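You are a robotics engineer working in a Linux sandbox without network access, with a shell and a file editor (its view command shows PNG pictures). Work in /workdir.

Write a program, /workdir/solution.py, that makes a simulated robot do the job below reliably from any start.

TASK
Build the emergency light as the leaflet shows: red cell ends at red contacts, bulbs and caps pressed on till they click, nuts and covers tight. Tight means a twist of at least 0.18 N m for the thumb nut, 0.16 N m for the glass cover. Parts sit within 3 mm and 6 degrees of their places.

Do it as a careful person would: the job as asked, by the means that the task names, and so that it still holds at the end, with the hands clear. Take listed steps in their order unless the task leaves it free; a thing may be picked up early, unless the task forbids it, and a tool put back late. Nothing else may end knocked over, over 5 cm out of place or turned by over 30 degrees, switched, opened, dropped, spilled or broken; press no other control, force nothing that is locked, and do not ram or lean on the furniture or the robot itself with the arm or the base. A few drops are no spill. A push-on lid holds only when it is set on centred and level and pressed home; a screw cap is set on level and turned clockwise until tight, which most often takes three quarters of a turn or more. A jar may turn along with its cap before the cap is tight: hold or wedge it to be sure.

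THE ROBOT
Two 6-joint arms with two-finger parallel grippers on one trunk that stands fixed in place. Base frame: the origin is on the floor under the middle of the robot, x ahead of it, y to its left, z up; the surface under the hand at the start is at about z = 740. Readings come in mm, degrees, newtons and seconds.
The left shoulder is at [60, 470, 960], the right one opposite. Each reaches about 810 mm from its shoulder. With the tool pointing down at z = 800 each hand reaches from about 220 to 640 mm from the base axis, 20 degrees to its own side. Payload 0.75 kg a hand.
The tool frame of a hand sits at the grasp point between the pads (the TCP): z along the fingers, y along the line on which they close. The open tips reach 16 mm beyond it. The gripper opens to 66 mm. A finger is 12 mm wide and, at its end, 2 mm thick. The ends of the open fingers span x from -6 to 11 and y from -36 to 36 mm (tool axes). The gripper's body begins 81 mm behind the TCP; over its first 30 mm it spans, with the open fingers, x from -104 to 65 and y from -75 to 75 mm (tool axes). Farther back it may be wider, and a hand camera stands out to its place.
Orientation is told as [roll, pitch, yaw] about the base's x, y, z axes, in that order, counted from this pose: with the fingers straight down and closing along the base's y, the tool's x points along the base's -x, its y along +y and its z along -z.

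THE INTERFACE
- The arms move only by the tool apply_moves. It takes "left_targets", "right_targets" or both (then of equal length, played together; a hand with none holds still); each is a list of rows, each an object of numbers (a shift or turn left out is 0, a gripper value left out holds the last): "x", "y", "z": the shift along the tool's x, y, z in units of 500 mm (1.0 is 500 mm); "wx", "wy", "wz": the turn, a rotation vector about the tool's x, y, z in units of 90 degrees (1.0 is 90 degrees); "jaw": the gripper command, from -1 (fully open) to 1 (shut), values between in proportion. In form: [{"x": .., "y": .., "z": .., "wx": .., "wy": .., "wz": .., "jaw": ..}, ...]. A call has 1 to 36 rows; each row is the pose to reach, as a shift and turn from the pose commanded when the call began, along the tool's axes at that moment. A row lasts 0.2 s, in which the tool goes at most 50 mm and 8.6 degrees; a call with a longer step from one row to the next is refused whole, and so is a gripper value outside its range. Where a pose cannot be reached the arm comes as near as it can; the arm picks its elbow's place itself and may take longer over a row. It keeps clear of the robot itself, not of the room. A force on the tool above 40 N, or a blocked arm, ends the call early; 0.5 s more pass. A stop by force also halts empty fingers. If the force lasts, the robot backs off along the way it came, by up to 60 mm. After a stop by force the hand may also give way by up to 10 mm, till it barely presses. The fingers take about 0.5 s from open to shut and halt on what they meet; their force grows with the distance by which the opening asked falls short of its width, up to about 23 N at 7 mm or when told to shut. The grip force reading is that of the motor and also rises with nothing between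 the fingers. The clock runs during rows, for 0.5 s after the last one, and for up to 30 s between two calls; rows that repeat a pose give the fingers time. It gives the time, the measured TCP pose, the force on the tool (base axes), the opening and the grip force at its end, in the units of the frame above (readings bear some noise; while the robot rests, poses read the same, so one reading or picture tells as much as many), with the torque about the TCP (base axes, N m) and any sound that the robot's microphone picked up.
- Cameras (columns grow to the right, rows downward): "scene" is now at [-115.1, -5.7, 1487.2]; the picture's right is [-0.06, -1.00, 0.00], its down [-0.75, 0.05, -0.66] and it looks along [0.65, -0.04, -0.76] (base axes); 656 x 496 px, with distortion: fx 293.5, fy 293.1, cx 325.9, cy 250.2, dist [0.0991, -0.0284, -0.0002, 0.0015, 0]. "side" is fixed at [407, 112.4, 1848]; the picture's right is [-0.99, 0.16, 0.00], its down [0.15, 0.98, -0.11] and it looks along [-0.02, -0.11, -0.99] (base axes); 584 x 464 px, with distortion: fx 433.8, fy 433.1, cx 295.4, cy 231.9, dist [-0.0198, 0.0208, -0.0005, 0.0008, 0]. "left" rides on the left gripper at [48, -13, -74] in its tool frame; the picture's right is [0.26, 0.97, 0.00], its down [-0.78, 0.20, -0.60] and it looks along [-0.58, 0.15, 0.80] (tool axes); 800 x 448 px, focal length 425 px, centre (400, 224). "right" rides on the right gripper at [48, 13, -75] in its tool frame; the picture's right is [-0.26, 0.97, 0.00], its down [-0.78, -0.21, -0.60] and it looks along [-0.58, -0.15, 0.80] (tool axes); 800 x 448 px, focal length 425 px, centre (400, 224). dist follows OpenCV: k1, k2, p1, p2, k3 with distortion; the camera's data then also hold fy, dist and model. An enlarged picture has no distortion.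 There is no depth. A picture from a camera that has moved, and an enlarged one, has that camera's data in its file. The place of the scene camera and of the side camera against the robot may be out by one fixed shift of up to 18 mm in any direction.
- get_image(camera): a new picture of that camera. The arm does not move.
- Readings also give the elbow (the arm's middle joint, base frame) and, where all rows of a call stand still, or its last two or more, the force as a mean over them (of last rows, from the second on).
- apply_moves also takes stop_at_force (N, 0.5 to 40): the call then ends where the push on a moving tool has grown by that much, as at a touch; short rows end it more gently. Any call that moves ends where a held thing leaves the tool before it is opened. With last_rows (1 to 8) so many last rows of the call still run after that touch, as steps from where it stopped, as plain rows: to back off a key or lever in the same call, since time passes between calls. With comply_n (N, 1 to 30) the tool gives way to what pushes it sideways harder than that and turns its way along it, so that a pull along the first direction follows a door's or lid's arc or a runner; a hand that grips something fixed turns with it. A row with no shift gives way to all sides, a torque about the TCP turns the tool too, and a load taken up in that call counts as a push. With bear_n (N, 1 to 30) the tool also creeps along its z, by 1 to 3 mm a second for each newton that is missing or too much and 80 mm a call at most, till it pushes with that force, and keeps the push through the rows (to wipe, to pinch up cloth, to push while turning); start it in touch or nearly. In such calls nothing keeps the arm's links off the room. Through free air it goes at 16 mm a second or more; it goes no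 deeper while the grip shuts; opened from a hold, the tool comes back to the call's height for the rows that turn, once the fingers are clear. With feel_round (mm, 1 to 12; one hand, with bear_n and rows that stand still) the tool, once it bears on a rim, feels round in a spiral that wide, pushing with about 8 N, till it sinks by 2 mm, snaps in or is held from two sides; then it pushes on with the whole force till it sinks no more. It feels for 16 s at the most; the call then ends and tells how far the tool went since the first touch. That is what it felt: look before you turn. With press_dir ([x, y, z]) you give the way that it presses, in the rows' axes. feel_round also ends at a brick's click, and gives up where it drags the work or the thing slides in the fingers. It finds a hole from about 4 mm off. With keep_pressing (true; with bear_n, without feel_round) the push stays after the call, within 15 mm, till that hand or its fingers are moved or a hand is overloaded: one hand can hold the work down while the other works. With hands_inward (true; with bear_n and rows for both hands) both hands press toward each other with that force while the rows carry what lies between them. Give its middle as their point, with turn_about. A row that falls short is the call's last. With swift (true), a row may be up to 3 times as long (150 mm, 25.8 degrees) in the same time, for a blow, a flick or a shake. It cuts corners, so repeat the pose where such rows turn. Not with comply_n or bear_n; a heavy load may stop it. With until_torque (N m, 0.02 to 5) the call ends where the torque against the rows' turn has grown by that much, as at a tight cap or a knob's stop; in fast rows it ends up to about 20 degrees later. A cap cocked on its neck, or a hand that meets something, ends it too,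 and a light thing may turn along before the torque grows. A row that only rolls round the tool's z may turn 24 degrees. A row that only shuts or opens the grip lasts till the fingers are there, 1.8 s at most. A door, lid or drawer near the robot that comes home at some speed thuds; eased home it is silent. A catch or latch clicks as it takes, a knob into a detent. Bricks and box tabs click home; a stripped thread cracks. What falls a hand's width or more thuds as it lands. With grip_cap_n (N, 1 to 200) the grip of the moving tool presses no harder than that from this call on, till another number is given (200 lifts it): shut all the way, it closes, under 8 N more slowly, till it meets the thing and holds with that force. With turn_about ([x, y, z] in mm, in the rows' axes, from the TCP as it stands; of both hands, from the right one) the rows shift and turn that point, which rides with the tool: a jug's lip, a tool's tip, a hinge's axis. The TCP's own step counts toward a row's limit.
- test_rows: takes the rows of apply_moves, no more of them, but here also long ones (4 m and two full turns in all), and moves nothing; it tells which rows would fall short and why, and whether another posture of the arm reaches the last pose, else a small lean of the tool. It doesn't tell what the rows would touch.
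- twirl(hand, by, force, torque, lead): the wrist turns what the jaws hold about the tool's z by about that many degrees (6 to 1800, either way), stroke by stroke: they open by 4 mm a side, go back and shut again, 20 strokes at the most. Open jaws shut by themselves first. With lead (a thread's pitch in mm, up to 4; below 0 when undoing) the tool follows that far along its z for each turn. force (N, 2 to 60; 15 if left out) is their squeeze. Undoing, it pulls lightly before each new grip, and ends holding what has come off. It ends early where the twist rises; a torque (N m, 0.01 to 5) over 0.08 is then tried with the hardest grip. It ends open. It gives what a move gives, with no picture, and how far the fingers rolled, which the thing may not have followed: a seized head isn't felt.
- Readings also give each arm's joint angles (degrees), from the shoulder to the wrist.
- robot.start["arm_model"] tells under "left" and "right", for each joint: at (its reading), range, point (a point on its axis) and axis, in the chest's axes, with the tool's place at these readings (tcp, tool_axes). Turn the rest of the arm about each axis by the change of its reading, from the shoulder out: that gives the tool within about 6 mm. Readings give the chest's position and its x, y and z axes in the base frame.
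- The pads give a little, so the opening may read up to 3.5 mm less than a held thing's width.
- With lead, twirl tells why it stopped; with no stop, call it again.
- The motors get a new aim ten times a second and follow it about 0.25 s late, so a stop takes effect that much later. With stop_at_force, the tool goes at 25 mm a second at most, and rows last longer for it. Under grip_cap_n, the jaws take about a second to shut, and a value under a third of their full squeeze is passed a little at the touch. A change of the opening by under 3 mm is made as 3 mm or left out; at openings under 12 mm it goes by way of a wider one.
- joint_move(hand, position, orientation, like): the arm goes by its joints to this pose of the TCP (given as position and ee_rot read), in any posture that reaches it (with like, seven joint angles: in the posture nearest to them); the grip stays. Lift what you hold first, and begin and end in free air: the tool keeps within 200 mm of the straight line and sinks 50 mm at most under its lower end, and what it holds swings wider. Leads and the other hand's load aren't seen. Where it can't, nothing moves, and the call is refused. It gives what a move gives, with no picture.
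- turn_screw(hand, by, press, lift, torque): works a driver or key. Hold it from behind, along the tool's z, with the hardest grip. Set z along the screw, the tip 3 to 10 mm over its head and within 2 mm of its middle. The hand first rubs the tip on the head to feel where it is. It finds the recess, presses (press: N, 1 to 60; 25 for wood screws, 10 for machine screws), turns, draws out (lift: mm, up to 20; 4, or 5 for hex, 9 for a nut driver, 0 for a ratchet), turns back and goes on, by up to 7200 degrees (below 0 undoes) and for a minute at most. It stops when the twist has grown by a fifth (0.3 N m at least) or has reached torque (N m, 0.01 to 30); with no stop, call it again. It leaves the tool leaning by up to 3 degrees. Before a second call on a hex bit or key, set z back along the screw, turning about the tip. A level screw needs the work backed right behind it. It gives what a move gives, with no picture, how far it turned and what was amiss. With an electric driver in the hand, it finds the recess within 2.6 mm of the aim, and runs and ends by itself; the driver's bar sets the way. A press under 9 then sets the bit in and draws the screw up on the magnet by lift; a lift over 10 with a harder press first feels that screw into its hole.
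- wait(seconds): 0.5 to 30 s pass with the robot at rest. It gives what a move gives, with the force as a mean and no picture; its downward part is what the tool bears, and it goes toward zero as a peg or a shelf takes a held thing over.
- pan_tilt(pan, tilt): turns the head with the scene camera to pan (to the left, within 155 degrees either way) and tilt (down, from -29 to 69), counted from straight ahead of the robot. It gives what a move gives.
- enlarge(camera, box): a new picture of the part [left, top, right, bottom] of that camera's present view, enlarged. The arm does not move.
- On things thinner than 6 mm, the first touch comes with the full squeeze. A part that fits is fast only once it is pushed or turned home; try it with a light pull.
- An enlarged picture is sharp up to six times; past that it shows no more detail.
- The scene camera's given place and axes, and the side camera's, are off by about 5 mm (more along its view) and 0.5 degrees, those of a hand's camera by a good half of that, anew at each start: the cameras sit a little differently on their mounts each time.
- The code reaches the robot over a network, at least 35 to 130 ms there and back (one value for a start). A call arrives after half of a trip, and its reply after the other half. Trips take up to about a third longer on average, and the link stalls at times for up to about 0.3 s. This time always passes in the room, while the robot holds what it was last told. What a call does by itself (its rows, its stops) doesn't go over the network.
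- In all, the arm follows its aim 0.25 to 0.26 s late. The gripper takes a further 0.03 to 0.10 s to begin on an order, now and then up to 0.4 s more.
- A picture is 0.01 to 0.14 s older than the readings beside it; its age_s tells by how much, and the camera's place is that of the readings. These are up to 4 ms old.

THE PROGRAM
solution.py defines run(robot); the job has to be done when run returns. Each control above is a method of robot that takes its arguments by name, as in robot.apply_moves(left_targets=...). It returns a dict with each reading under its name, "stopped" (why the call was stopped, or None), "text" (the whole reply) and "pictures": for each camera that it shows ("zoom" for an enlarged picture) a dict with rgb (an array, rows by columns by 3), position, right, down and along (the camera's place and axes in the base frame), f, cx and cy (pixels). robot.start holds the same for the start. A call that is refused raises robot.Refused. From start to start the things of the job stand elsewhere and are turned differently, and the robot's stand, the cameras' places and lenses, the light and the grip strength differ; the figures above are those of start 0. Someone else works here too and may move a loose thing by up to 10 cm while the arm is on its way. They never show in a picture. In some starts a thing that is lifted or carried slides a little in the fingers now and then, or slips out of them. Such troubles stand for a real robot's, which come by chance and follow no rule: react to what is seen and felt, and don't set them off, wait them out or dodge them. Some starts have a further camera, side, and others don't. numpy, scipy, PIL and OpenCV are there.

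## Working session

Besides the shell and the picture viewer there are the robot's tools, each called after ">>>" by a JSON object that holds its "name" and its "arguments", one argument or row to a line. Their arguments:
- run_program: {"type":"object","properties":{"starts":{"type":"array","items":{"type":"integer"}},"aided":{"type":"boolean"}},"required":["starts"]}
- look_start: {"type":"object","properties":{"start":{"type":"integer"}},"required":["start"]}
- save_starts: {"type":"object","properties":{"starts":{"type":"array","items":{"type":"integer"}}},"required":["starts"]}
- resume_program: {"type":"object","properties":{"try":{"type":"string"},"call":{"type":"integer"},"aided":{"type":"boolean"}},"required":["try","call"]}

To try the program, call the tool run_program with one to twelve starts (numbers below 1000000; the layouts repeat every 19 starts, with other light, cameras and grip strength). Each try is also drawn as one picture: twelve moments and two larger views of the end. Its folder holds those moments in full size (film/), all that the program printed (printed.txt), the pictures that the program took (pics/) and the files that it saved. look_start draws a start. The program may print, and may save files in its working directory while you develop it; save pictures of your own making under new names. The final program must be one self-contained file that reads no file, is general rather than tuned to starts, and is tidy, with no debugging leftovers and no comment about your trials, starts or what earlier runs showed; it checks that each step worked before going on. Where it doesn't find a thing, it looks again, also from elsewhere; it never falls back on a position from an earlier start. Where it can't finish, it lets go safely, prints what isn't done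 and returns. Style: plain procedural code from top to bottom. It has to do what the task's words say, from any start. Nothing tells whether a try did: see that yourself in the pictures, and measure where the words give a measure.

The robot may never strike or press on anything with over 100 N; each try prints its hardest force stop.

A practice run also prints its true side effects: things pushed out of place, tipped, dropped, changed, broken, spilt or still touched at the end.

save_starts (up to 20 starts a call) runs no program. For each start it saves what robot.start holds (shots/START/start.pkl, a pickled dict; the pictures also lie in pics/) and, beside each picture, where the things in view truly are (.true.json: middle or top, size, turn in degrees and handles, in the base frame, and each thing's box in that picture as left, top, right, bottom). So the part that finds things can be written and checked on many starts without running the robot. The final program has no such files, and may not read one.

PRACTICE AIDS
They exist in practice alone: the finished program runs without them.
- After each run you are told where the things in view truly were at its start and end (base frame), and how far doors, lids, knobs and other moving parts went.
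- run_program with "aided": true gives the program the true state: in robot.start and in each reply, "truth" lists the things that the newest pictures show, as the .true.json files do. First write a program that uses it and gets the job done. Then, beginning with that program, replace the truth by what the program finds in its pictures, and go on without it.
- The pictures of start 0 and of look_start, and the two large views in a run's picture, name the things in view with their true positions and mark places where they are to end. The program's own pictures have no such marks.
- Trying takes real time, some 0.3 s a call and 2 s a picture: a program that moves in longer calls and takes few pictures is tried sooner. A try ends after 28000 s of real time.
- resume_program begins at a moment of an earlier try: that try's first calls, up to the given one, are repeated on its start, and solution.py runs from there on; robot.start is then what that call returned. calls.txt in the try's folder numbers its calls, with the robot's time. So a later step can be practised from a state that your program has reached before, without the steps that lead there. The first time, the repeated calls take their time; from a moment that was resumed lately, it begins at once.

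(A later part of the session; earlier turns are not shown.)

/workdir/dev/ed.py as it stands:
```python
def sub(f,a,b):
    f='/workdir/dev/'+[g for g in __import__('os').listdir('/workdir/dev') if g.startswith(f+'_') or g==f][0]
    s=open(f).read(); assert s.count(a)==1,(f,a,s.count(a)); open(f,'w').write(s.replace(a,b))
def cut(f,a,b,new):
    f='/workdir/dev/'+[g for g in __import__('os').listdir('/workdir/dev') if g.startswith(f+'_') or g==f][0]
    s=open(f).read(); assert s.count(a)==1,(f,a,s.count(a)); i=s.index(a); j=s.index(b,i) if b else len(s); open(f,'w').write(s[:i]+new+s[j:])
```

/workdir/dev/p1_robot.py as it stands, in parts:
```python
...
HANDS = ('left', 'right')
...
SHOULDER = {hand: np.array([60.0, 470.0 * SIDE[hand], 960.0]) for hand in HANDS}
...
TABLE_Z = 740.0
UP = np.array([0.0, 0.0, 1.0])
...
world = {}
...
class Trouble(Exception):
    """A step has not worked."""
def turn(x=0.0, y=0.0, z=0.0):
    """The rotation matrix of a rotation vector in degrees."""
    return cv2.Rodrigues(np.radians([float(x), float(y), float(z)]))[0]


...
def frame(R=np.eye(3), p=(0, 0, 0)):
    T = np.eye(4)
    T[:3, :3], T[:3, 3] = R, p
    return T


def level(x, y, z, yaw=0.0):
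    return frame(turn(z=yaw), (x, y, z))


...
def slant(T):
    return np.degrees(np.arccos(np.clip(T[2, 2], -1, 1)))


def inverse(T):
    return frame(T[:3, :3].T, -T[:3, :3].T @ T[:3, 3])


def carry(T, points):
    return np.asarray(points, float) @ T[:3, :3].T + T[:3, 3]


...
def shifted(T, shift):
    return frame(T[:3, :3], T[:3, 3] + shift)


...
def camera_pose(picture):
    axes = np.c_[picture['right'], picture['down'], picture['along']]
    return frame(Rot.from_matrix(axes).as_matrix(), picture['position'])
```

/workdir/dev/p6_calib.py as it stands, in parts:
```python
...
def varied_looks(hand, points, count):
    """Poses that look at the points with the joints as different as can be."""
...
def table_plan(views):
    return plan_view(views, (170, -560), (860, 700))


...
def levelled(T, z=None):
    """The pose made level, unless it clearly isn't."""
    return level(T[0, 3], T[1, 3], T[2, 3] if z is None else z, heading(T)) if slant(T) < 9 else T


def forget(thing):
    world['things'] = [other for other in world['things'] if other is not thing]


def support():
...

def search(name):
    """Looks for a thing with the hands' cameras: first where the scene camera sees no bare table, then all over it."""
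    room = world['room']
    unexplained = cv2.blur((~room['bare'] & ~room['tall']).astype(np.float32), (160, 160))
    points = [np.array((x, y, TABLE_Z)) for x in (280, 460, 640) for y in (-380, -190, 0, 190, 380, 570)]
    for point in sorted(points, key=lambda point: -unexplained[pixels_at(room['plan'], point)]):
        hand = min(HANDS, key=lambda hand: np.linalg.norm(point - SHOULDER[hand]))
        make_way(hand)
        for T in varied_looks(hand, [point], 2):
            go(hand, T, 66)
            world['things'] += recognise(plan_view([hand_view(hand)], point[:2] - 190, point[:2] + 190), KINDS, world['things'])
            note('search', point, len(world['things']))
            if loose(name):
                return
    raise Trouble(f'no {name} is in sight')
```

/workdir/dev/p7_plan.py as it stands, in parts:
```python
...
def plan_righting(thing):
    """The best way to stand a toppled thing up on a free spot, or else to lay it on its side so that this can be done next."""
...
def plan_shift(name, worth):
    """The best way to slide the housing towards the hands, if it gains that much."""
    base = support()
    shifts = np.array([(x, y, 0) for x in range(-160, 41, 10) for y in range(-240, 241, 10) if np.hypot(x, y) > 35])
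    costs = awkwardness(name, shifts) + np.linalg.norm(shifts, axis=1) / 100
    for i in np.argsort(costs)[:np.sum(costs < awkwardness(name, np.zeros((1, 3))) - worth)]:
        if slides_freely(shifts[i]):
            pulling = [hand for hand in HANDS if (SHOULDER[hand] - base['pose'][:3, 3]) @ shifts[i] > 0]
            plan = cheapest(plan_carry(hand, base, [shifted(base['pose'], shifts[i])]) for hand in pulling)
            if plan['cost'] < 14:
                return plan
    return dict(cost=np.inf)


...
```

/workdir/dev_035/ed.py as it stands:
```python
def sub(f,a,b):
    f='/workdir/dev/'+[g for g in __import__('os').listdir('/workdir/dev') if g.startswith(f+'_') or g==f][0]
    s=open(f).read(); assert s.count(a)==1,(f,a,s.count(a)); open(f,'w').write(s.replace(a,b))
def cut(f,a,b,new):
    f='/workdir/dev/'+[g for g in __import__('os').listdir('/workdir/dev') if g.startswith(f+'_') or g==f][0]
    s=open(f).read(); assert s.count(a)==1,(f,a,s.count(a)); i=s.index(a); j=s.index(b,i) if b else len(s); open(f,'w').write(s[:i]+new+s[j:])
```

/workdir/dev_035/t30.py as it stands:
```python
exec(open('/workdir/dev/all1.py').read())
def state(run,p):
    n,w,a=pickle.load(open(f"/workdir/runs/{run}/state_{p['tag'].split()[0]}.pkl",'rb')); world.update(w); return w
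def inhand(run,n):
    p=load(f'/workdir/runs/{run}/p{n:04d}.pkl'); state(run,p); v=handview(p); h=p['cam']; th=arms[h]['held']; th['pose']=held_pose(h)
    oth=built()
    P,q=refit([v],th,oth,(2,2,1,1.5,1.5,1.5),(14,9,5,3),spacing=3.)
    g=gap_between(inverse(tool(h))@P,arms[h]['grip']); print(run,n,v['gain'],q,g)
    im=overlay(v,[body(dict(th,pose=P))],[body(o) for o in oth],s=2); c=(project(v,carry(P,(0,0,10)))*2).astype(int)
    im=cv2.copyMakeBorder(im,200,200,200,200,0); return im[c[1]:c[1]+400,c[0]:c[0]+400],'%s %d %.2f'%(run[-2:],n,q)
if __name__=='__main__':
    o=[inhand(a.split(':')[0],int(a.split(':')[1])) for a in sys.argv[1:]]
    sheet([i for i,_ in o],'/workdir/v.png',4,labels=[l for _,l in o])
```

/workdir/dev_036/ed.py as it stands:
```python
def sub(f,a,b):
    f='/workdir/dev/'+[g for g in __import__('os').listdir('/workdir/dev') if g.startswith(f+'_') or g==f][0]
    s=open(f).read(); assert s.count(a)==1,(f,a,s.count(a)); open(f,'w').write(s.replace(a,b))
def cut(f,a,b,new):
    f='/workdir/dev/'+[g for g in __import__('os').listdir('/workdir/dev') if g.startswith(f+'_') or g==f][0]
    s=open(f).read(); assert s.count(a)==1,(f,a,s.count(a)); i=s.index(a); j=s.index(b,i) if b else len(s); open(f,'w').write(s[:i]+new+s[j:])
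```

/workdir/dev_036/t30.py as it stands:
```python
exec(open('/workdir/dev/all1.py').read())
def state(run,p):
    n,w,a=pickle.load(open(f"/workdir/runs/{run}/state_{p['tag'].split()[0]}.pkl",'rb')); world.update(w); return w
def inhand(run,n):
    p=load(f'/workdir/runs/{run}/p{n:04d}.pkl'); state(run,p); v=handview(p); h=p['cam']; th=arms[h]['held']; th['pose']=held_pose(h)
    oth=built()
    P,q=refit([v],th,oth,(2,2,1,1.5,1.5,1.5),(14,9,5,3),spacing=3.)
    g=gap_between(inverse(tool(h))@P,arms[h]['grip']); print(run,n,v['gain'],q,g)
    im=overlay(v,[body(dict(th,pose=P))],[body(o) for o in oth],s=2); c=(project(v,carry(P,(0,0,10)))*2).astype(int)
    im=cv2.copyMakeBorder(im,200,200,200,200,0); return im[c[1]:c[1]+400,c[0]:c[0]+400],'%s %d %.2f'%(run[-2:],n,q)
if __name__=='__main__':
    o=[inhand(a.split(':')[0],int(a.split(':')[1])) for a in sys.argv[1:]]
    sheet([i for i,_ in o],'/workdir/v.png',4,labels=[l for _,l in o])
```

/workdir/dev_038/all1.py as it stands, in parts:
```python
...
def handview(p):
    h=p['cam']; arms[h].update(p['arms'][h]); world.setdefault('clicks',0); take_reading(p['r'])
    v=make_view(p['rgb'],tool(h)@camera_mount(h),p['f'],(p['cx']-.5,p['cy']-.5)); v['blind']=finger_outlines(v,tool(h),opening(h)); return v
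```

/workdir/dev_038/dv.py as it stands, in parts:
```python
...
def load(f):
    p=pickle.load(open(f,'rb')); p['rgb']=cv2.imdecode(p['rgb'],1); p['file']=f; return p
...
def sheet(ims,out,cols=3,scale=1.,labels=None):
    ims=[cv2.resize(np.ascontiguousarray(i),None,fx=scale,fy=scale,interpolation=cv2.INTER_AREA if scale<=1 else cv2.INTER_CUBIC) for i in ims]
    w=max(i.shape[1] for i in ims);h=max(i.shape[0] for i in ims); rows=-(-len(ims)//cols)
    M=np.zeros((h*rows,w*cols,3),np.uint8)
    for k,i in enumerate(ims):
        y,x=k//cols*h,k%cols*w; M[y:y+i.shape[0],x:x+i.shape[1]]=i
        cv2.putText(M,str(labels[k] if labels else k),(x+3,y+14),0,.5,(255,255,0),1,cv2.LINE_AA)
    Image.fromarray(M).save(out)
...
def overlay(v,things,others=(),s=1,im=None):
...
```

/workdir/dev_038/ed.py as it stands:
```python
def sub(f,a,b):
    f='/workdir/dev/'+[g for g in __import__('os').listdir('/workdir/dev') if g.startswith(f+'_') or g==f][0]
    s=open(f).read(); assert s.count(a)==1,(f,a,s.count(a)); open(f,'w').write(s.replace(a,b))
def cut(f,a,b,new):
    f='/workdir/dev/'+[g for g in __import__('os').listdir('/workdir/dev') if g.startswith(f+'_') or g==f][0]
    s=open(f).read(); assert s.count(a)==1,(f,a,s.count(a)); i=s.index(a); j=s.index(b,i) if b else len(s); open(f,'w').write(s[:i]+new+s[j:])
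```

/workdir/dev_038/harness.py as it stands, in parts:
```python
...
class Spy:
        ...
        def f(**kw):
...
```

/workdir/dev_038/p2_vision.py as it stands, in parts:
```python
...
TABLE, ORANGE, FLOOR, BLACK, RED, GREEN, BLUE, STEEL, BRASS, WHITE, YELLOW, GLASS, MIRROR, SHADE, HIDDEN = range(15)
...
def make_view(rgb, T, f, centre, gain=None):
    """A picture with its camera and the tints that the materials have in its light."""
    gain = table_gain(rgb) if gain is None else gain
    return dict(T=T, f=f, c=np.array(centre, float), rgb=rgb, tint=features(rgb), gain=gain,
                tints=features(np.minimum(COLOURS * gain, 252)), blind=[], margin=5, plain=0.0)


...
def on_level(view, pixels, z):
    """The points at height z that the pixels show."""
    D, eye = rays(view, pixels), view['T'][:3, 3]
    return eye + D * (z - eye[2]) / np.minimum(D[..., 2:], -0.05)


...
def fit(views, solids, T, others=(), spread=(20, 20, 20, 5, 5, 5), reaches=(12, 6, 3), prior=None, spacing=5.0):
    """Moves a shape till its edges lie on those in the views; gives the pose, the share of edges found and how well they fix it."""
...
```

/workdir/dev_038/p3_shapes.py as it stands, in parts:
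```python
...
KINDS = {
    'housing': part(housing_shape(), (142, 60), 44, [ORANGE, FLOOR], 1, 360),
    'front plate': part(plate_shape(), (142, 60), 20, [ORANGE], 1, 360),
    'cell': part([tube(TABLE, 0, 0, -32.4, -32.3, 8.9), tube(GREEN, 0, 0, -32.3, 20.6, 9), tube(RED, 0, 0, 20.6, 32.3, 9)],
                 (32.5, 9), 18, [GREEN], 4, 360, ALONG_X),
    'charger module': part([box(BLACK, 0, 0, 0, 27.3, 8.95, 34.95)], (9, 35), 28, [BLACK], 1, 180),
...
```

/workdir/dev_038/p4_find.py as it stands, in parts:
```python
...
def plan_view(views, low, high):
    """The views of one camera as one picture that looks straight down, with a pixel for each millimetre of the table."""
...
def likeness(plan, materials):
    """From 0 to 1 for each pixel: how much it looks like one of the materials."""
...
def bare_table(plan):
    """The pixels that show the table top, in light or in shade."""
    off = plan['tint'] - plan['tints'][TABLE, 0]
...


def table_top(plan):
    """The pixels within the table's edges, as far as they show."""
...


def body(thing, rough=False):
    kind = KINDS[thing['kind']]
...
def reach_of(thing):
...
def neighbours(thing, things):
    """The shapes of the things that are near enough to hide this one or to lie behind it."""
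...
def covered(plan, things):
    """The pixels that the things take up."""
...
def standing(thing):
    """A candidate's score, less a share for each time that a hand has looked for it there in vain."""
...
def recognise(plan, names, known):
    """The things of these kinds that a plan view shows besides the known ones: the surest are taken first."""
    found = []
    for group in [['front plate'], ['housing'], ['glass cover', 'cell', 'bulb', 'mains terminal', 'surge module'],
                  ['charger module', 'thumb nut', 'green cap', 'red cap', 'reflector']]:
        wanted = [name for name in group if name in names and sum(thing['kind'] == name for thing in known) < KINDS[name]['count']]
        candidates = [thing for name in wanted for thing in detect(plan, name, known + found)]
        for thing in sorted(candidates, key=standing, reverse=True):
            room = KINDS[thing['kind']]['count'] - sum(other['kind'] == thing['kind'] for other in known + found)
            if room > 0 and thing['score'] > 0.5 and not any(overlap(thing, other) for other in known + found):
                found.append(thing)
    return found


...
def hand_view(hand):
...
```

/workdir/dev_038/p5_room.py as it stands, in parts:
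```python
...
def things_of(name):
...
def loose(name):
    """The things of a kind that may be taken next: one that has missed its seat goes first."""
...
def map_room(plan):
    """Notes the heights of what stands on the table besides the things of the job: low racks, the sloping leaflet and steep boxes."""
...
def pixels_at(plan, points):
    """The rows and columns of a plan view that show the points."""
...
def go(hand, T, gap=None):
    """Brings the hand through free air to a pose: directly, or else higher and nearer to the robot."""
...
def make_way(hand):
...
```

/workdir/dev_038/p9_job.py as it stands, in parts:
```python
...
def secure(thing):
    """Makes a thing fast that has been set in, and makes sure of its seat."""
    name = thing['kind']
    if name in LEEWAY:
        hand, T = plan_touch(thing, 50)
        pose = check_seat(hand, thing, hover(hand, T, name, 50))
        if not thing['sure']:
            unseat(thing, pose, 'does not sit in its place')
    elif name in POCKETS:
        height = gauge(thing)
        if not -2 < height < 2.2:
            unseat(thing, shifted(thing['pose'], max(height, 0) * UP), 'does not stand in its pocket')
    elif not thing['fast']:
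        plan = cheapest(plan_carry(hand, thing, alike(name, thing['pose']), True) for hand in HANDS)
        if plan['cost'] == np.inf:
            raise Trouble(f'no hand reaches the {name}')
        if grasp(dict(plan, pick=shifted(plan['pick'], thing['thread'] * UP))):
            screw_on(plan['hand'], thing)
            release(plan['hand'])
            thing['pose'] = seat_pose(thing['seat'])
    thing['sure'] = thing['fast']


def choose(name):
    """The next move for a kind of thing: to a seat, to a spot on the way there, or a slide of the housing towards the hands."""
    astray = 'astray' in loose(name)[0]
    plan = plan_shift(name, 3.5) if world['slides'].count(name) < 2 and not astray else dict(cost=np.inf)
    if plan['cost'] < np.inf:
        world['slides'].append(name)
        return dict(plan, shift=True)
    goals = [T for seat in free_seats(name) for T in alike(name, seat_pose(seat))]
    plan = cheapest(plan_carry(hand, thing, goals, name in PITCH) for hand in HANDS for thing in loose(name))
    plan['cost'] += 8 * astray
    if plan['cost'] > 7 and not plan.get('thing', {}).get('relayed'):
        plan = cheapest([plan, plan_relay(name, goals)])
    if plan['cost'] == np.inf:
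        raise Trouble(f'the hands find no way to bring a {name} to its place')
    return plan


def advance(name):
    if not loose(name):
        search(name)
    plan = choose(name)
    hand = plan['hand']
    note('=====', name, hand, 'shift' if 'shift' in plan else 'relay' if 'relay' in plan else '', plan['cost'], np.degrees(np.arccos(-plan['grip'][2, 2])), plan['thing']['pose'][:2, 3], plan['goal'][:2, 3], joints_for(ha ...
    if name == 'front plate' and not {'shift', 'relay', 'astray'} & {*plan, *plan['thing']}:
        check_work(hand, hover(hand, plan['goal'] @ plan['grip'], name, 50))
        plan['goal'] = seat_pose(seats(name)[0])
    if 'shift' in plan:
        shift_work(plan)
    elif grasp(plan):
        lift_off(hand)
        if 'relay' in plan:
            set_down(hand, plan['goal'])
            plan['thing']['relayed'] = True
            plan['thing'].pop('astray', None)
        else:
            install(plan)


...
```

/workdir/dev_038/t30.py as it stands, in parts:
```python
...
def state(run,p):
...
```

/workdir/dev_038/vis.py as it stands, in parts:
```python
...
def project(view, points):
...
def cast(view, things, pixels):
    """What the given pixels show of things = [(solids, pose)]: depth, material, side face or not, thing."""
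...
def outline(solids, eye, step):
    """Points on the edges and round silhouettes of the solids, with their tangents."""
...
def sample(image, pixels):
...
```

View /workdir/v.png

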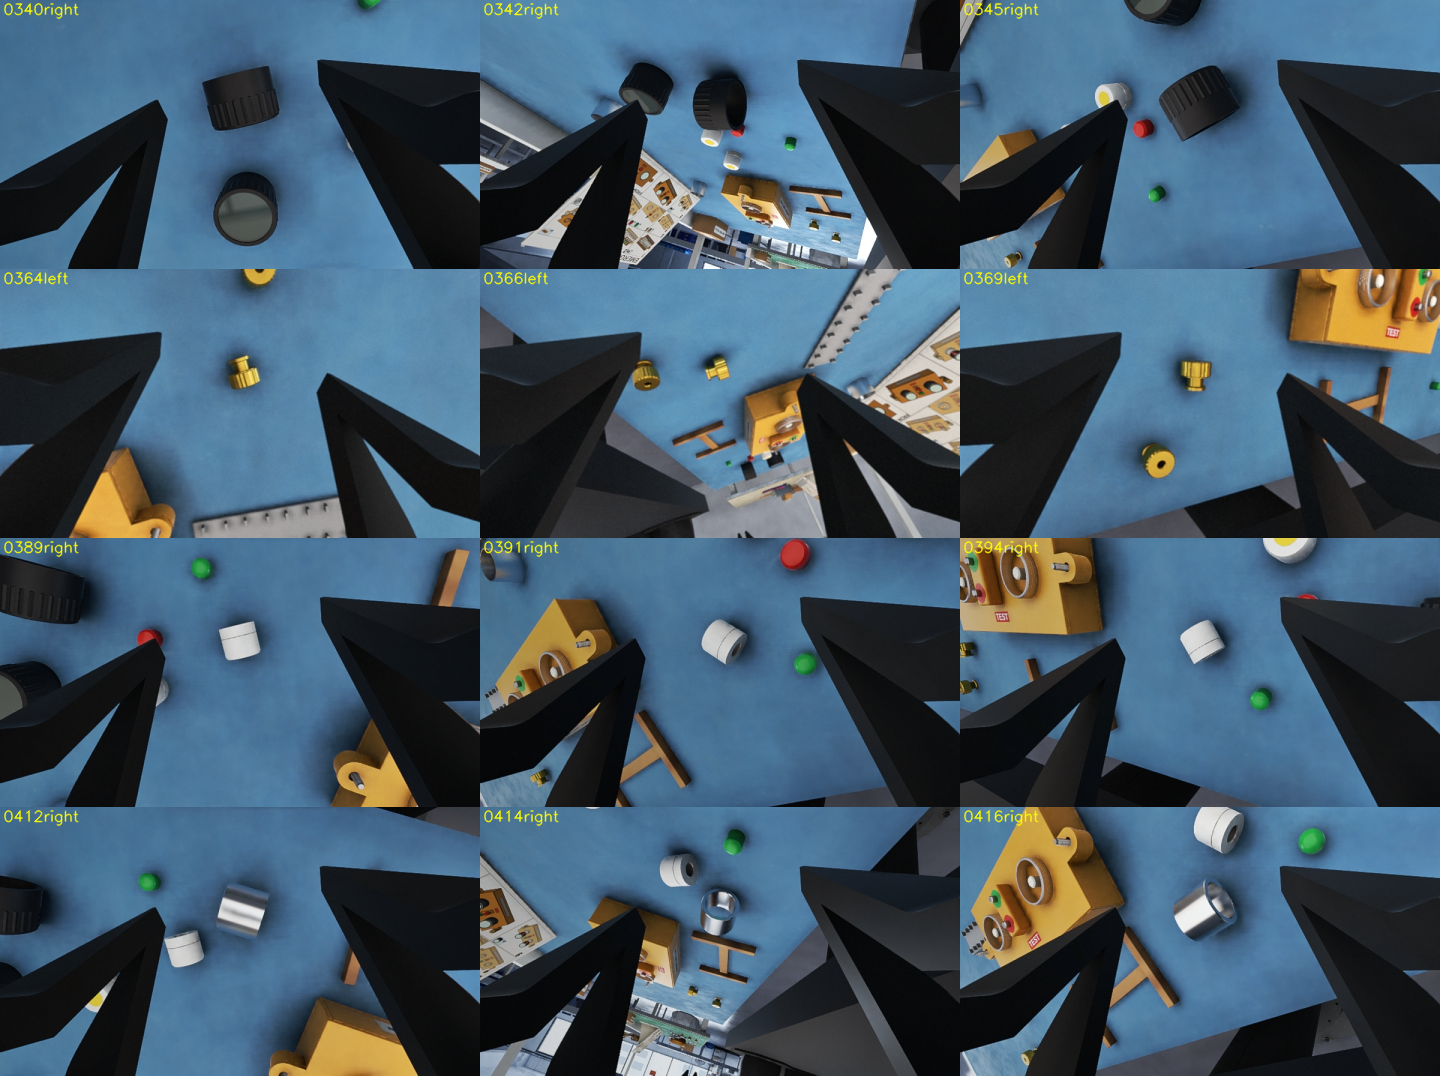

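```bash
cd /workdir; export OMP_NUM_THREADS=1; python - <<'E'
exec(open('/workdir/dev/ed.py').read())
cut('p6','def search(name)',None,'''def stray_colour(plan, name):
    """For each pixel: how densely the colours of a kind lie round it, apart from the small things that are known."""
    known = cv2.dilate(covered(plan, [thing for thing in world['things'] if reach_of(thing) < 100]).astype(np.uint8), np.ones((5, 5)))
    own = likeness(plan, KINDS[name]['keys']) * (known == 0) * ~bare_table(plan)
    inner, outer = (cv2.GaussianBlur(own.astype(np.float32), (0, 0), min(share * min(KINDS[name]['half']), 60)) for share in (0.7, 2))
    return inner - outer


def colour_match(views, solids, T, others):
    """From 0 to 1: how well the faces of a shape have their colours in the views."""
    matches = []
    for view in views:
        corners = project(view, carry(T, outline(solids, (0, 0, 0), 10)[0]))
        pixels = np.linspace(corners.min(0), corners.max(0), 30)
        pixels = np.stack(np.meshgrid(*pixels.T), -1).reshape(-1, 2)
        _, material, _, owner = cast(view, [(solids, T)] + others, pixels)
        off = (((sample(view['tint'], pixels[:, None]) - view['tints'][material]) / (0.4, 0.22, 0.22)) ** 2).sum(2).min(1)
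        matches.append(1 / (1 + off[(owner == 0) & (material != HIDDEN)] ** 2 / 4))
    return np.concatenate(matches).sum() / (sum(map(len, matches)) + 20)


def fit_anyhow(views, name, point):
    """Fits a thing of a kind to views of a place, at any height; a round one may also lie on its side or its head."""
    kind = KINDS[name]
    grid = point * (1, 1, 0) + np.mgrid[-48:49:3, -48:49:3, TABLE_Z + 8:TABLE_Z + 90:3].reshape(3, -1).T
    plans = [plan_view([view], point[:2] - 130, point[:2] + 130) for view in views]
    middle = grid[sum(stray_colour(plan, name)[pixels_at(plan, grid)] for plan in plans).argmax()]
    others, fits = neighbours(dict(kind=name, pose=frame(p=middle)), world['things']), []
    is_round = kind['solids'][:, 0].all()
    for polar in range(0, 181, 30) if is_round else [0]:
        for yaw in np.linspace(0, 360, int(12 * np.sin(np.radians(polar))) + 1 if is_round else 24, endpoint=False):
            R = turn(z=yaw) @ turn(y=polar)
            T = frame(R, middle - R @ carry(inverse(kind['model']), kind['height'] / 2 * UP))
            fits.append(fit(views, kind['solids'], T, others, (9, 9, 9, 20, 20, 20), (14, 9, 5), spacing=7.0))
    scored = []
    for T, _, _ in sorted(fits, key=lambda found: -found[1])[:12]:
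        T, quality, _ = fit(views, kind['solids'], T, others, (9, 9, 9, 20, 20, 20), (7, 4, 3), spacing=3.0)
        if is_round:
            T = frame(turn(z=np.degrees(np.arctan2(T[1, 2], T[0, 2]))) @ turn(y=slant(T)), T[:3, 3])
        colour = colour_match(views, kind['solids'], T, others)
        scored.append(dict(kind=name, pose=levelled(T @ inverse(kind['model'])), score=quality * colour, astray=True, examined=True, q=(quality, colour)))
    world['scored'] = scored
    return max(scored, key=lambda thing: thing['score'])


def search(name):
    pass
''')
E
cat > dev/t57.py <<'E'
exec(open('/workdir/dev/t30.py').read().split("if __name__")[0])
def note(*a): pass
def case(run,ns,name,drop=True,point=None,truth=None):
    ps=[load(f'/workdir/runs/{run}/p{n:04d}.pkl') for n in ns]; state(run,ps[0]); views=[handview(p) for p in ps]; world['things']=ps[0]['things']
    if drop:
        th=[t for t in things_of(name) if 'astray' in t][0]; forget(th); point=carry(th['pose'],(0,0,KINDS[name]['height']/2))+(15,-12,0)
    t0=time.time(); f=fit_anyhow(views,name,np.array(point,float)); print(run,name,'%.1fs'%(time.time()-t0))
    seen=[]
    for s in sorted(world['scored'],key=lambda s:-s['score']):
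        ax=(s['pose']@KINDS[name]['model'])[:3,2]
        if all(ax@o<0.97 for o in seen): seen.append(ax); print('   %.2f'%s['score'],np.array(s['q']),carry(s['pose'],(0,0,KINDS[name]['height']/2)).round(1),ax)
    ims=[]
    for v in views:
        im=overlay(v,[body(f)],neighbours(f,world['things']),s=1); c=project(v,carry(f['pose'],(0,0,KINDS[name]['height']/2))).astype(int); im=cv2.copyMakeBorder(im,200,200,200,200,0); c=np.clip(c,-100,(900,548)); ims.append(im[c[1]+110:c[1]+290,c[0]+110:c[0]+290])
    return ims
if __name__=='__main__':
    ims=[]
    for ns,name in (((340,342,345),'glass cover'),((364,366,369),'thumb nut'),((389,391,394),'bulb'),((412,414,416),'reflector')): ims+=case('039_start49',ns,name)
    sheet(ims,'/workdir/v.png',6,1.3)
E
python dev/t57.py
```

```text
039_start49 glass cover 1.7s
   0.69 [0.79 0.87] [ 367.9 -418.4  770.7] [ 1.   -0.    0.03]
   0.54 [0.67 0.81] [ 368.  -418.2  770.8] [-1.    0.   -0.03]
   0.24 [0.32 0.74] [ 374.4 -420.3  773. ] [ 0.02  1.   -0.01]
   0.24 [0.31 0.75] [ 374.  -420.8  766.1] [-0.01  0.84 -0.54]
   0.23 [0.29 0.78] [ 374.2 -416.   768.2] [0.04 0.95 0.3 ]
   0.20 [0.25 0.77] [ 365.5 -418.3  770.9] [ 0.24  0.82 -0.52]
   0.19 [0.25 0.78] [ 374.9 -415.8  766.2] [ 0.05  0.04 -1.  ]
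   0.19 [0.25 0.76] [ 372.2 -416.6  770.7] [-0.53  0.68 -0.51]
039_start49 thumb nut 1.4s
   0.42 [0.66 0.64] [337.4 229.4 752.4] [1.   0.04 0.  ]
   0.29 [0.49 0.6 ] [338.5 229.6 751.6] [0.96 0.01 0.3 ]
   0.21 [0.39 0.53] [337.4 230.  754.4] [ 0.28 -0.47 -0.83]
   0.16 [0.3  0.54] [338.7 230.6 756.3] [-0.11 -0.38 -0.92]
   0.16 [0.3  0.53] [339.3 229.6 754.5] [-0.19  0.85 -0.5 ]
   0.16 [0.3  0.52] [338.5 229.5 754.5] [ 0.87  0.03 -0.49]
   0.16 [0.31 0.51] [336.7 231.3 756.6] [ 0.02  0.01 -1.  ]
   0.15 [0.31 0.51] [338.4 231.9 755. ] [-0.11 -0.9   0.43]
   0.15 [0.3  0.49] [339.2 231.7 753.3] [ 0.73 -0.41 -0.55]
   0.14 [0.29 0.49] [339.2 229.7 755.7] [ 0.51 -0.05 -0.86]
   0.13 [0.25 0.52] [339.1 228.9 750. ] [-0.44  0.03 -0.9 ]
   0.12 [0.26 0.48] [340.3 229.  750.7] [-0.54  0.1   0.84]
039_start49 bulb 1.2s
   0.76 [0.82 0.93] [ 359.7 -250.9  755.2] [ 0.87  0.5  -0.01]
   0.67 [0.73 0.92] [ 359.5 -251.   755.4] [-0.87 -0.5   0.01]
   0.48 [0.54 0.89] [ 360.7 -249.6  750.2] [-0.46  0.88  0.11]
   0.47 [0.52 0.9 ] [ 359.5 -250.2  753.8] [-0.17  0.43 -0.89]
   0.44 [0.5  0.87] [ 360.8 -249.9  750.3] [ 0.48 -0.87 -0.1 ]
   0.42 [0.51 0.82] [ 359.  -253.2  758.8] [-0.86 -0.24 -0.44]
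   0.40 [0.47 0.84] [ 360.1 -250.3  759.5] [-0.44  0.85 -0.29]
   0.35 [0.42 0.84] [ 361.  -250.9  752.3] [ 0.3  -0.47 -0.83]
   0.33 [0.42 0.79] [ 358.6 -252.8  756.9] [-0.63  0.05 -0.77]
   0.33 [0.38 0.86] [ 361.8 -251.7  751.1] [ 0.16 -0.1  -0.98]
039_start49 reflector 2.3s
   0.10 [0.17 0.56] [ 310.7 -211.5  746.9] [ 0.02  0.45 -0.89]
   0.09 [0.16 0.53] [ 311.  -216.4  753.9] [-0.19 -0.42 -0.89]
   0.08 [0.16 0.51] [ 311.2 -211.4  751.1] [ 0.91 -0.03 -0.4 ]
   0.08 [0.15 0.56] [ 306.4 -216.1  753.5] [ 0.26  0.85 -0.46]
   0.08 [0.19 0.41] [ 307.9 -212.2  748.6] [1.   0.   0.02]
   0.08 [0.14 0.53] [ 308.2 -210.8  743.8] [ 0.06  0.99 -0.16]
   0.07 [0.13 0.57] [ 308.1 -216.2  749.9] [-0.01  0.07 -1.  ]
   0.07 [0.14 0.55] [ 306.5 -211.   743.8] [-0.38  0.08 -0.92]
   0.07 [0.14 0.5 ] [ 307.3 -212.4  749.2] [ 0.83 -0.29 -0.47]
   0.07 [0.13 0.55] [ 308.2 -217.   748.4] [0.17 0.48 0.86]
   0.07 [0.13 0.54] [ 308.6 -211.3  749.2] [-0.28  0.4  -0.88]
   0.06 [0.12 0.53] [ 307.6 -206.2  747.9] [ 0.29 -0.45  0.84]
```

View /workdir/v.png

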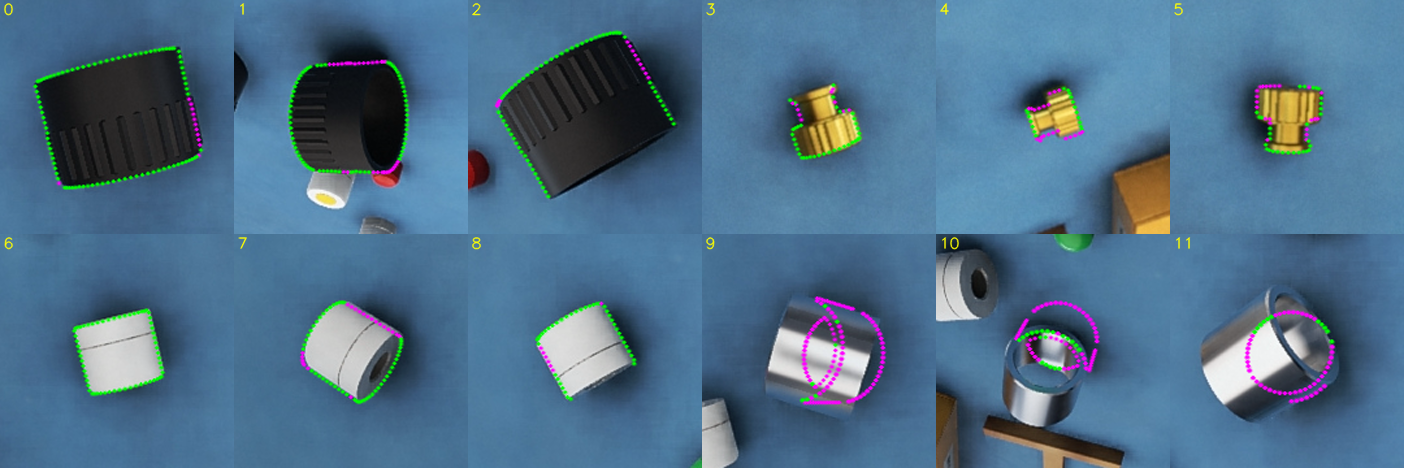

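```bash
cd /workdir; export OMP_NUM_THREADS=1; python - <<'E'
exec(open('/workdir/dev/ed.py').read())
cut('p6','def colour_match(',None,'''def agreement(view, solids, T, others):
    """From 0 to 1: how well a view shows the edges of a shape, and its colours between them."""
    T, quality, _ = fit([view], solids, T, others, (1.5, 1.5, 1.5, 1, 1, 1), (4, 3), spacing=3.0)
    corners = project(view, carry(T, outline(solids, (0, 0, 0), 10)[0]))
    pixels = np.stack(np.meshgrid(*np.linspace(corners.min(0), corners.max(0), 30).T), -1).reshape(-1, 2)
    _, material, _, owner = cast(view, [(solids, T)] + others, pixels)
    off = (((sample(view['tint'], pixels[:, None]) - view['tints'][material]) / (0.4, 0.22, 0.22)) ** 2).sum(2).min(1)
    own = (owner == 0) & (material != HIDDEN)
    return quality * np.sum(1 / (1 + off[own] ** 2 / 4)) / (own.sum() + 10)


def fit_anyhow(views, name, point):
    """Fits a thing of a kind to views of a place, at any height; a round one may also lie on its side or stand on its head."""
    kind, is_round = KINDS[name], KINDS[name]['solids'][:, 0].all()
    grid = point * (1, 1, 0) + np.mgrid[-48:49:3, -48:49:3, TABLE_Z + 8:TABLE_Z + 105:3].reshape(3, -1).T
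    plans = [plan_view([view], point[:2] - 150, point[:2] + 150) for view in views]
    middle = grid[sum(stray_colour(plan, name)[pixels_at(plan, grid)] for plan in plans).argmax()]
    others, spread, fits, found = neighbours(dict(kind=name, pose=frame(p=middle)), world['things']), (9, 9, 9, 20, 20, 20), [], []
    for polar in range(0, 181, 30) if is_round else [0]:
        for yaw in np.linspace(0, 360, int(12 * np.sin(np.radians(polar))) + 1 if is_round else 24, endpoint=False):
            R = turn(z=yaw) @ turn(y=polar)
            T = frame(R, middle - R @ carry(inverse(kind['model']), kind['height'] / 2 * UP))
            fits.append(fit(views, kind['solids'], T, others, spread, (20, 14, 9, 5), spacing=7.0))
    for T, _, _ in sorted(fits, key=lambda result: -result[1])[:12]:
        T = fit(views, kind['solids'], T, others, spread, (7, 4, 3), spacing=3.0)[0]
        if is_round:
            T = frame(turn(z=np.degrees(np.arctan2(T[1, 2], T[0, 2]))) @ turn(y=slant(T)), T[:3, 3])
        score = np.mean([agreement(view, kind['solids'], T, others) for view in views])
        found.append(dict(kind=name, pose=levelled(T @ inverse(kind['model'])), score=score, astray=True, examined=True))
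    world['scored'] = found
    return max(found, key=lambda thing: thing['score'])


def looks_at(point, count):
    """Brings the nearer hand to so many sides of a point, and gives its view from each."""
    hand = min(HANDS, key=lambda hand: np.linalg.norm(point - SHOULDER[hand]))
    make_way(hand)
    for T in varied_looks(hand, [point], count):
        go(hand, T, 66)
        yield hand_view(hand)


def examine(name, point):
    """Looks closely for a thing that may have fallen or toppled at a place; tells whether it is there."""
    views = list(looks_at(point, 4))
    thing = fit_anyhow(views, name, point) if views else dict(score=0)
    note('examined', name, point, thing['score'], *((thing['pose'][:3, 3], slant(thing['pose'])) if views else ()))
    if thing['score'] > 0.33:
        world['things'].append(thing)
    return thing['score'] > 0.33


def suspects(plan, name):
    """The places where a plan view shows the colours of a missing thing, the likeliest first."""
    density, room = stray_colour(plan, name) * table_top(plan), world['room']
    rows, columns = np.nonzero((density >= cv2.dilate(density, np.ones((61, 61)))) & (density > 0.1))
    points = on_level(plan, np.c_[columns, rows], TABLE_Z + 30)
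    lost = [miss['pose'][:2, 3] for miss in world['misses'] if miss['kind'] == name]
    away = np.linalg.norm(points[:, :2] - lost[-1], axis=1) if lost else 0
    promise = density[rows, columns] / (1 + (away / 150) ** 2) * ~room['tall'][pixels_at(room['plan'], points)]
    return points[np.argsort(-promise)[:np.sum(promise > 0.07)]]


def search(name):
    """Looks for a missing thing: where the scene camera shows its colours, and then with the hands' cameras all over the table."""
    room, tried = world['room'], list(suspects(world['room']['plan'], name)[:3])
    if any(examine(name, point) for point in tried):
        return
    unexplained = cv2.blur((~room['bare'] & ~room['tall']).astype(np.float32), (160, 160))
    points = [np.array((x, y, TABLE_Z)) for x in (280, 460, 640) for y in (-380, -190, 0, 190, 380, 570)]
    for point in sorted(points, key=lambda point: -unexplained[pixels_at(room['plan'], point)]):
        count = len(things_of(name))
        plans = [plan_view([view], point[:2] - 190, point[:2] + 190) for view in looks_at(point, 2)]
        for plan in plans:
            world['things'] += recognise(plan, KINDS, world['things'])
        note('search', point, len(world['things']))
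        if len(things_of(name)) > count:
            return
        for place in [place for plan in plans for place in suspects(plan, name)[:1]]:
            if all(np.linalg.norm(place - other) > 50 for other in tried):
                tried.append(place)
                if examine(name, place):
                    return
    raise Trouble(f'a {name} is not in sight')
''')
sub('p6',"""    world['things'] = [other for other in world['things'] if other is not thing]
""","""    world['things'] = [other for other in world['things'] if other is not thing]
    world['misses'].append(thing)
""")
sub('p8',"""            forget(thing)
            world['misses'].append(thing)
""","""            forget(thing)
""")
sub('p4',"if room > 0 and thing['score'] > 0.5 and","if room > 0 and standing(thing) > 0.5 and")
sub('p9',"""    if not loose(name):
        search(name)
    plan = choose(name)""","""    while len(things_of(name)) < KINDS[name]['count']:
        search(name)
    plan = choose(name)""")
sub('p9',"""    astray = 'astray' in loose(name)[0]
""","""    astray = 'astray' in loose(name)[0]
    if slant(loose(name)[0]['pose']) > 9:
        return plan_righting(loose(name)[0])
""")
sub('p9',"""    if plan['cost'] == np.inf:
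        raise Trouble(f'the hands find no way to bring a {name} to its place')
    return plan
""","""    return plan
""")
sub('p9',"""    plan = choose(name)
""","""    plan = choose(name)
    if plan['cost'] == np.inf:
        raise Trouble(f'the hands find no way to bring a {name} to its place')
""")
sub('p9',"""            plan['thing']['relayed'] = True
            plan['thing'].pop('astray', None)
""","""            if slant(plan['goal']) < 9:
                plan['thing']['relayed'] = True
                plan['thing'].pop('astray', None)
""")
E
sed -i "s/np.array(s\['q'\]),//" dev/t57.py; python dev/t57.py | grep -A3 039
cat > dev/t58.py <<'E'
exec(open('/workdir/dev/t30.py').read().split("if __name__")[0])
def note(*a): pass
def sc(run,a,b,name,lost,rm=None):
    ps=[load(f) for f in sorted(glob.glob(f'/workdir/runs/{run}/p*.pkl')) if a<=int(f[-8:-4])<=b]; st=ps[-1]; ps=[p for p in ps if p['cam']=='scene']; state(run,st); world['things']=st['things']
    if rm:
        for t in list(world['things']):
            if t['kind']==name and 'astray' in t: forget(t)
    world['misses']=[dict(kind=name,pose=level(*lost,740))] if lost else []
    pl=table_plan([make_view(p['rgb'],shifted(camera_pose(p),world['scene_shift']),p['f'],(p['cx']-.5,p['cy']-.5)) for p in ps]); map_room(pl)
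    d=stray_colour(pl,name); S=suspects(pl,name); print(run,name,[(s[:2].round().tolist(),round(float(d[pixels_at(pl,s)]),2)) for s in S]); return pl
sc('037_start55',845,852,'glass cover',(423,35)); sc('037_start55',845,852,'glass cover',None)
sc('037_start45',263,272,'thumb nut',(330,335)); sc('037_start45',263,272,'thumb nut',None)
for k in ('glass cover','thumb nut','bulb','reflector','cell','green cap'): sc('039_start49',419,424,k,None,True)
E
python dev/t58.py
```

```text
039_start49 glass cover 3.2s
   0.69 [ 367.9 -418.4  770.7] [ 1.   -0.    0.03]
   0.60 [ 368.  -418.2  770.8] [-1.    0.   -0.03]
   0.26 [ 374.3 -420.   767.7] [0.01 1.   0.07]
--
039_start49 thumb nut 2.6s
   0.34 [337.5 229.5 753. ] [ 1.    0.02 -0.01]
   0.27 [338.5 229.6 751.6] [0.96 0.01 0.3 ]
   0.21 [337.4 230.1 754.4] [ 0.28 -0.47 -0.83]
--
039_start49 bulb 2.4s
   0.88 [ 359.7 -250.9  755.2] [ 0.87  0.5  -0.01]
   0.81 [ 359.5 -251.   755.3] [-0.87 -0.5   0.01]
   0.53 [ 360.6 -249.6  750.2] [-0.47  0.88  0.11]
--
039_start49 reflector 4.2s
   0.13 [ 309.8 -215.9  751.2] [-0.04  0.96 -0.28]
   0.12 [ 309.5 -219.6  746.1] [-0.03 -0.13 -0.99]
   0.10 [ 313.8 -205.6  740.2] [-0.13 -0.33  0.94]
037_start55 glass cover [([370.0, 46.0], 0.21), ([402.0, -6.0], 0.2), ([374.0, 126.0], 0.19), ([457.0, 303.0], 0.35)]
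037_start55 glass cover [([457.0, 303.0], 0.35), ([453.0, 389.0], 0.34), ([370.0, 46.0], 0.21), ([402.0, -6.0], 0.2), ([374.0, 126.0], 0.19), ([207.0, 555.0], 0.11), ([207.0, 610.0], 0.11), ([207.0, -151.0], 0.11), ([207.0, -91.0], 0.11), ([207.0, -531.0], 0.11), ([207.0, -264.0], 0.11), ([207.0, -453.0], 0.11), ([207.0, 383.0], 0.11), ([207.0, 466.0], 0.11)]
037_start45 thumb nut [([355.0, 252.0], 0.46), ([369.0, 372.0], 0.34), ([399.0, 262.0], 0.42), ([446.0, 251.0], 0.46), ([449.0, 184.0], 0.44), ([455.0, 126.0], 0.44), ([415.0, 35.0], 0.46), ([462.0, 51.0], 0.47), ([350.0, 177.0], 0.17)]
037_start45 thumb nut [([462.0, 51.0], 0.47), ([415.0, 35.0], 0.46), ([446.0, 251.0], 0.46), ([355.0, 252.0], 0.46), ([455.0, 126.0], 0.44), ([449.0, 184.0], 0.44), ([399.0, 262.0], 0.42), ([369.0, 372.0], 0.34), ([367.0, 82.0], 0.24), ([350.0, 177.0], 0.17)]
039_start49 glass cover [([368.0, -420.0], 0.59), ([492.0, 250.0], 0.37), ([477.0, 167.0], 0.36), ([304.0, -207.0], 0.27), ([366.0, 18.0], 0.22), ([212.0, 668.0], 0.15), ([210.0, 582.0], 0.15), ([209.0, 530.0], 0.14), ([598.0, 665.0], 0.14), ([639.0, 664.0], 0.14), ([209.0, 407.0], 0.13), ([208.0, 293.0], 0.13), ([208.0, 335.0], 0.13), ([207.0, 30.0], 0.1)]
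039_start49 thumb nut [([488.0, -109.0], 0.47), ([490.0, 91.0], 0.46), ([441.0, -118.0], 0.45), ([398.0, -112.0], 0.45), ([489.0, -37.0], 0.43), ([487.0, 22.0], 0.43), ([447.0, 108.0], 0.43), ([402.0, 103.0], 0.4), ([336.0, 226.0], 0.26), ([398.0, -66.0], 0.22), ([399.0, -32.0], 0.21), ([401.0, 32.0], 0.2)]
039_start49 bulb [([352.0, -247.0], 0.56), ([497.0, 271.0], 0.51), ([314.0, -210.0], 0.47), ([476.0, 150.0], 0.47), ([681.0, 664.0], 0.16), ([494.0, -78.0], 0.16), ([367.0, -44.0], 0.14), ([598.0, 665.0], 0.14), ([449.0, -122.0], 0.13), ([493.0, 18.0], 0.13), ([513.0, 666.0], 0.12), ([368.0, 45.0], 0.12), ([399.0, 104.0], 0.11), ([401.0, -112.0], 0.1)]
039_start49 reflector [([298.0, -207.0], 0.33), ([364.0, 29.0], 0.3), ([362.0, -40.0], 0.3), ([209.0, 504.0], 0.2), ([210.0, 587.0], 0.2), ([212.0, 668.0], 0.19), ([208.0, 287.0], 0.19), ([209.0, 394.0], 0.18), ([582.0, 665.0], 0.16), ([207.0, 28.0], 0.16), ([505.0, 666.0], 0.16), ([649.0, 664.0], 0.15), ([207.0, 113.0], 0.14), ([482.0, 262.0], 0.13), ([461.0, 144.0], 0.13), ([206.0, -55.0], 0.1)]
039_start49 cell [([473.0, -7.0], 0.33)]
039_start49 green cap [([473.0, -7.0], 0.36)]
```

```bash
cd /workdir; export OMP_NUM_THREADS=1; cat > dev/t59.py <<'E'
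exec(open('/workdir/dev/t58.py').read().split("sc('037")[0])
pl=sc('037_start55',845,852,'glass cover',(423,35)); d=stray_colour(pl,'glass cover')
r,c=pixels_at(pl,np.array([440,60,740.])); s=np.s_[r-200:r+200,c-200:c+200]
known=covered(pl,[t for t in world['things'] if reach_of(t)<100])
g=lambda a: np.repeat((np.clip(a,0,1)*255).astype(np.uint8)[...,None],3,2)
p=load('/workdir/runs/037_start55/p0856.pkl')
sheet([np.rot90(i[s]) for i in (pl['rgb'],g(likeness(pl,KINDS['glass cover']['keys'])*(1-.7*known)),g(d*2))]+[p['rgb'][24:424,200:600]],'/workdir/v.png',4,1.)
print([(t['kind'],t['pose'][:3,3].round()) for t in world['things']])
E
python dev/t59.py
```

```text
037_start55 glass cover [([370.0, 46.0], 0.21), ([402.0, -6.0], 0.2), ([374.0, 126.0], 0.19), ([457.0, 303.0], 0.35)]
[('housing', array([436.,  95., 740.])), ('front plate', array([436.,  96., 784.])), ('mains terminal', array([400.,  16., 753.])), ('surge module', array([454.,  10., 752.])), ('cell', array([434.,  83., 751.])), ('cell', array([441., 148., 751.])), ('cell', array([438., 115., 751.])), ('cell', array([445., 181., 751.])), ('charger module', array([430.,  50., 752.])), ('glass cover', array([442., 157., 788.])), ('bulb', array([429.,  34., 788.])), ('bulb', array([442., 157., 788.])), ('reflector', array([442., 157., 788.])), ('thumb nut', array([450., 225., 788.])), ('reflector', array([429.,  34., 788.])), ('thumb nut', array([421., -34., 788.])), ('red cap', array([420.,  97., 804.])), ('green cap', array([451.,  94., 804.]))]
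```

View /workdir/v.png

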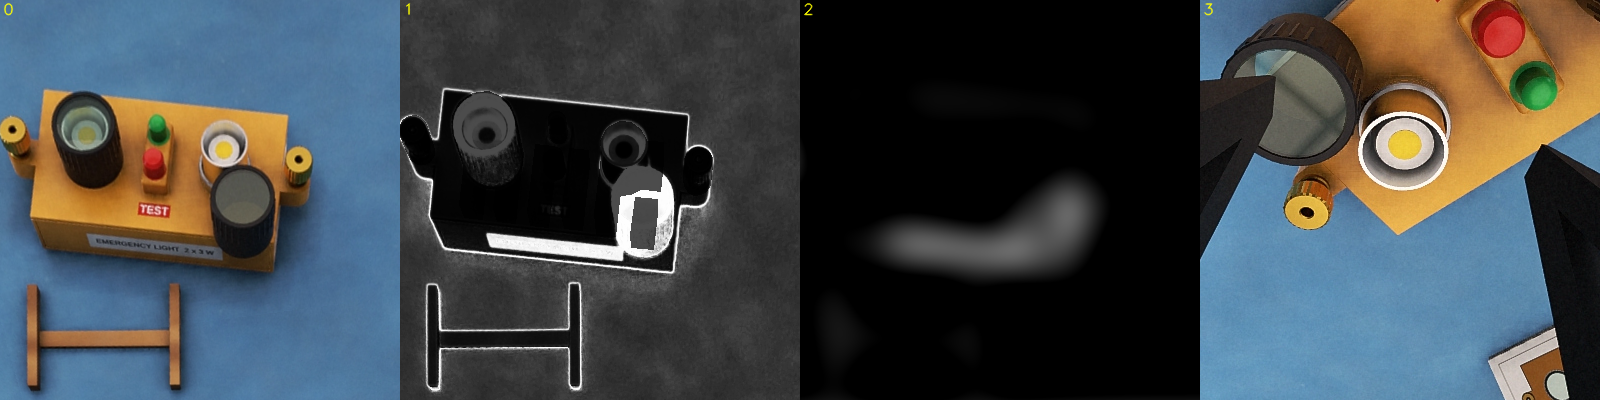

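```bash
cd /workdir; export OMP_NUM_THREADS=1; python - <<'E'
exec(open('/workdir/dev/ed.py').read())
cut('p6','def stray_colour(','def agreement(','''def stray_colour(plan, name):
    """For each pixel: how densely the colours of a kind lie round it where the known things should show other ones."""
    size = plan['seen'].shape[::-1]
    pixels = np.stack(np.meshgrid(*(np.linspace(2, length - 3, length // 4) for length in size)), -1)
    expected = cast(plan, [body(thing) for thing in world['things']], pixels.reshape(-1, 2))[1].reshape(pixels.shape[:2])
    own = likeness(plan, KINDS[name]['keys']) * ~bare_table(plan)
    for material in np.unique(expected):
        own = own * (1 - likeness(plan, [material]) * cv2.resize(cv2.dilate((expected == material).astype(np.float32), np.ones((3, 3))), size))
    inner, outer = (cv2.GaussianBlur(own.astype(np.float32), (0, 0), min(share * min(KINDS[name]['half']), 60)) for share in (0.7, 2))
    return inner - outer


''')
sub('p6',"(density > 0.1))","(density > 0.12))")
E
time python dev/t58.py; python dev/t57.py | grep -A2 039
```

```text
037_start55 glass cover [([398.0, 16.0], 0.52), ([374.0, 132.0], 0.17), ([457.0, 304.0], 0.31)]
037_start55 glass cover [([398.0, 16.0], 0.52), ([457.0, 304.0], 0.31), ([452.0, 388.0], 0.3), ([374.0, 132.0], 0.17)]
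037_start45 thumb nut [([369.0, 372.0], 0.34), ([383.0, 255.0], 0.14)]
037_start45 thumb nut [([369.0, 372.0], 0.34), ([383.0, 255.0], 0.14)]
039_start49 glass cover [([367.0, -420.0], 0.55), ([491.0, 249.0], 0.32), ([478.0, 171.0], 0.31), ([366.0, 18.0], 0.22), ([304.0, -207.0], 0.21), ([209.0, 530.0], 0.14), ([210.0, 580.0], 0.14), ([212.0, 668.0], 0.13)]
039_start49 thumb nut [([336.0, 226.0], 0.26), ([427.0, 99.0], 0.13)]
039_start49 bulb [([352.0, -247.0], 0.5), ([496.0, 270.0], 0.45), ([476.0, 151.0], 0.43), ([313.0, -210.0], 0.42), ([367.0, -47.0], 0.14), ([368.0, 46.0], 0.13), ([681.0, 664.0], 0.13)]
039_start49 reflector [([365.0, 30.0], 0.29), ([363.0, -40.0], 0.29), ([299.0, -206.0], 0.25), ([209.0, 505.0], 0.18), ([210.0, 584.0], 0.18), ([211.0, 659.0], 0.16), ([208.0, 335.0], 0.16), ([209.0, 394.0], 0.16), ([207.0, 28.0], 0.14), ([208.0, 173.0], 0.13), ([207.0, 120.0], 0.13)]
039_start49 cell []
039_start49 green cap []
039_start49 glass cover 3.5s
   0.69 [ 367.8 -418.4  770.8] [ 1.   -0.    0.03]
   0.60 [ 368.  -418.2  770.8] [-1.    0.   -0.03]
--
039_start49 thumb nut 2.8s
   0.34 [337.5 229.5 753. ] [ 1.    0.02 -0.01]
   0.27 [338.5 229.6 751.6] [0.96 0.01 0.3 ]
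--
039_start49 bulb 2.5s
   0.88 [ 359.7 -250.9  755.2] [ 0.87  0.5  -0.01]
   0.81 [ 359.5 -251.   755.3] [-0.87 -0.5   0.01]
--
039_start49 reflector 4.4s
   0.14 [ 311.1 -208.4  742.2] [-0.06  0.98 -0.18]
   0.10 [ 309.8 -218.3  743.6] [-0.02 -0.12 -0.99]
real	0m10.809s
user	0m10.485s
sys	0m0.524s
```

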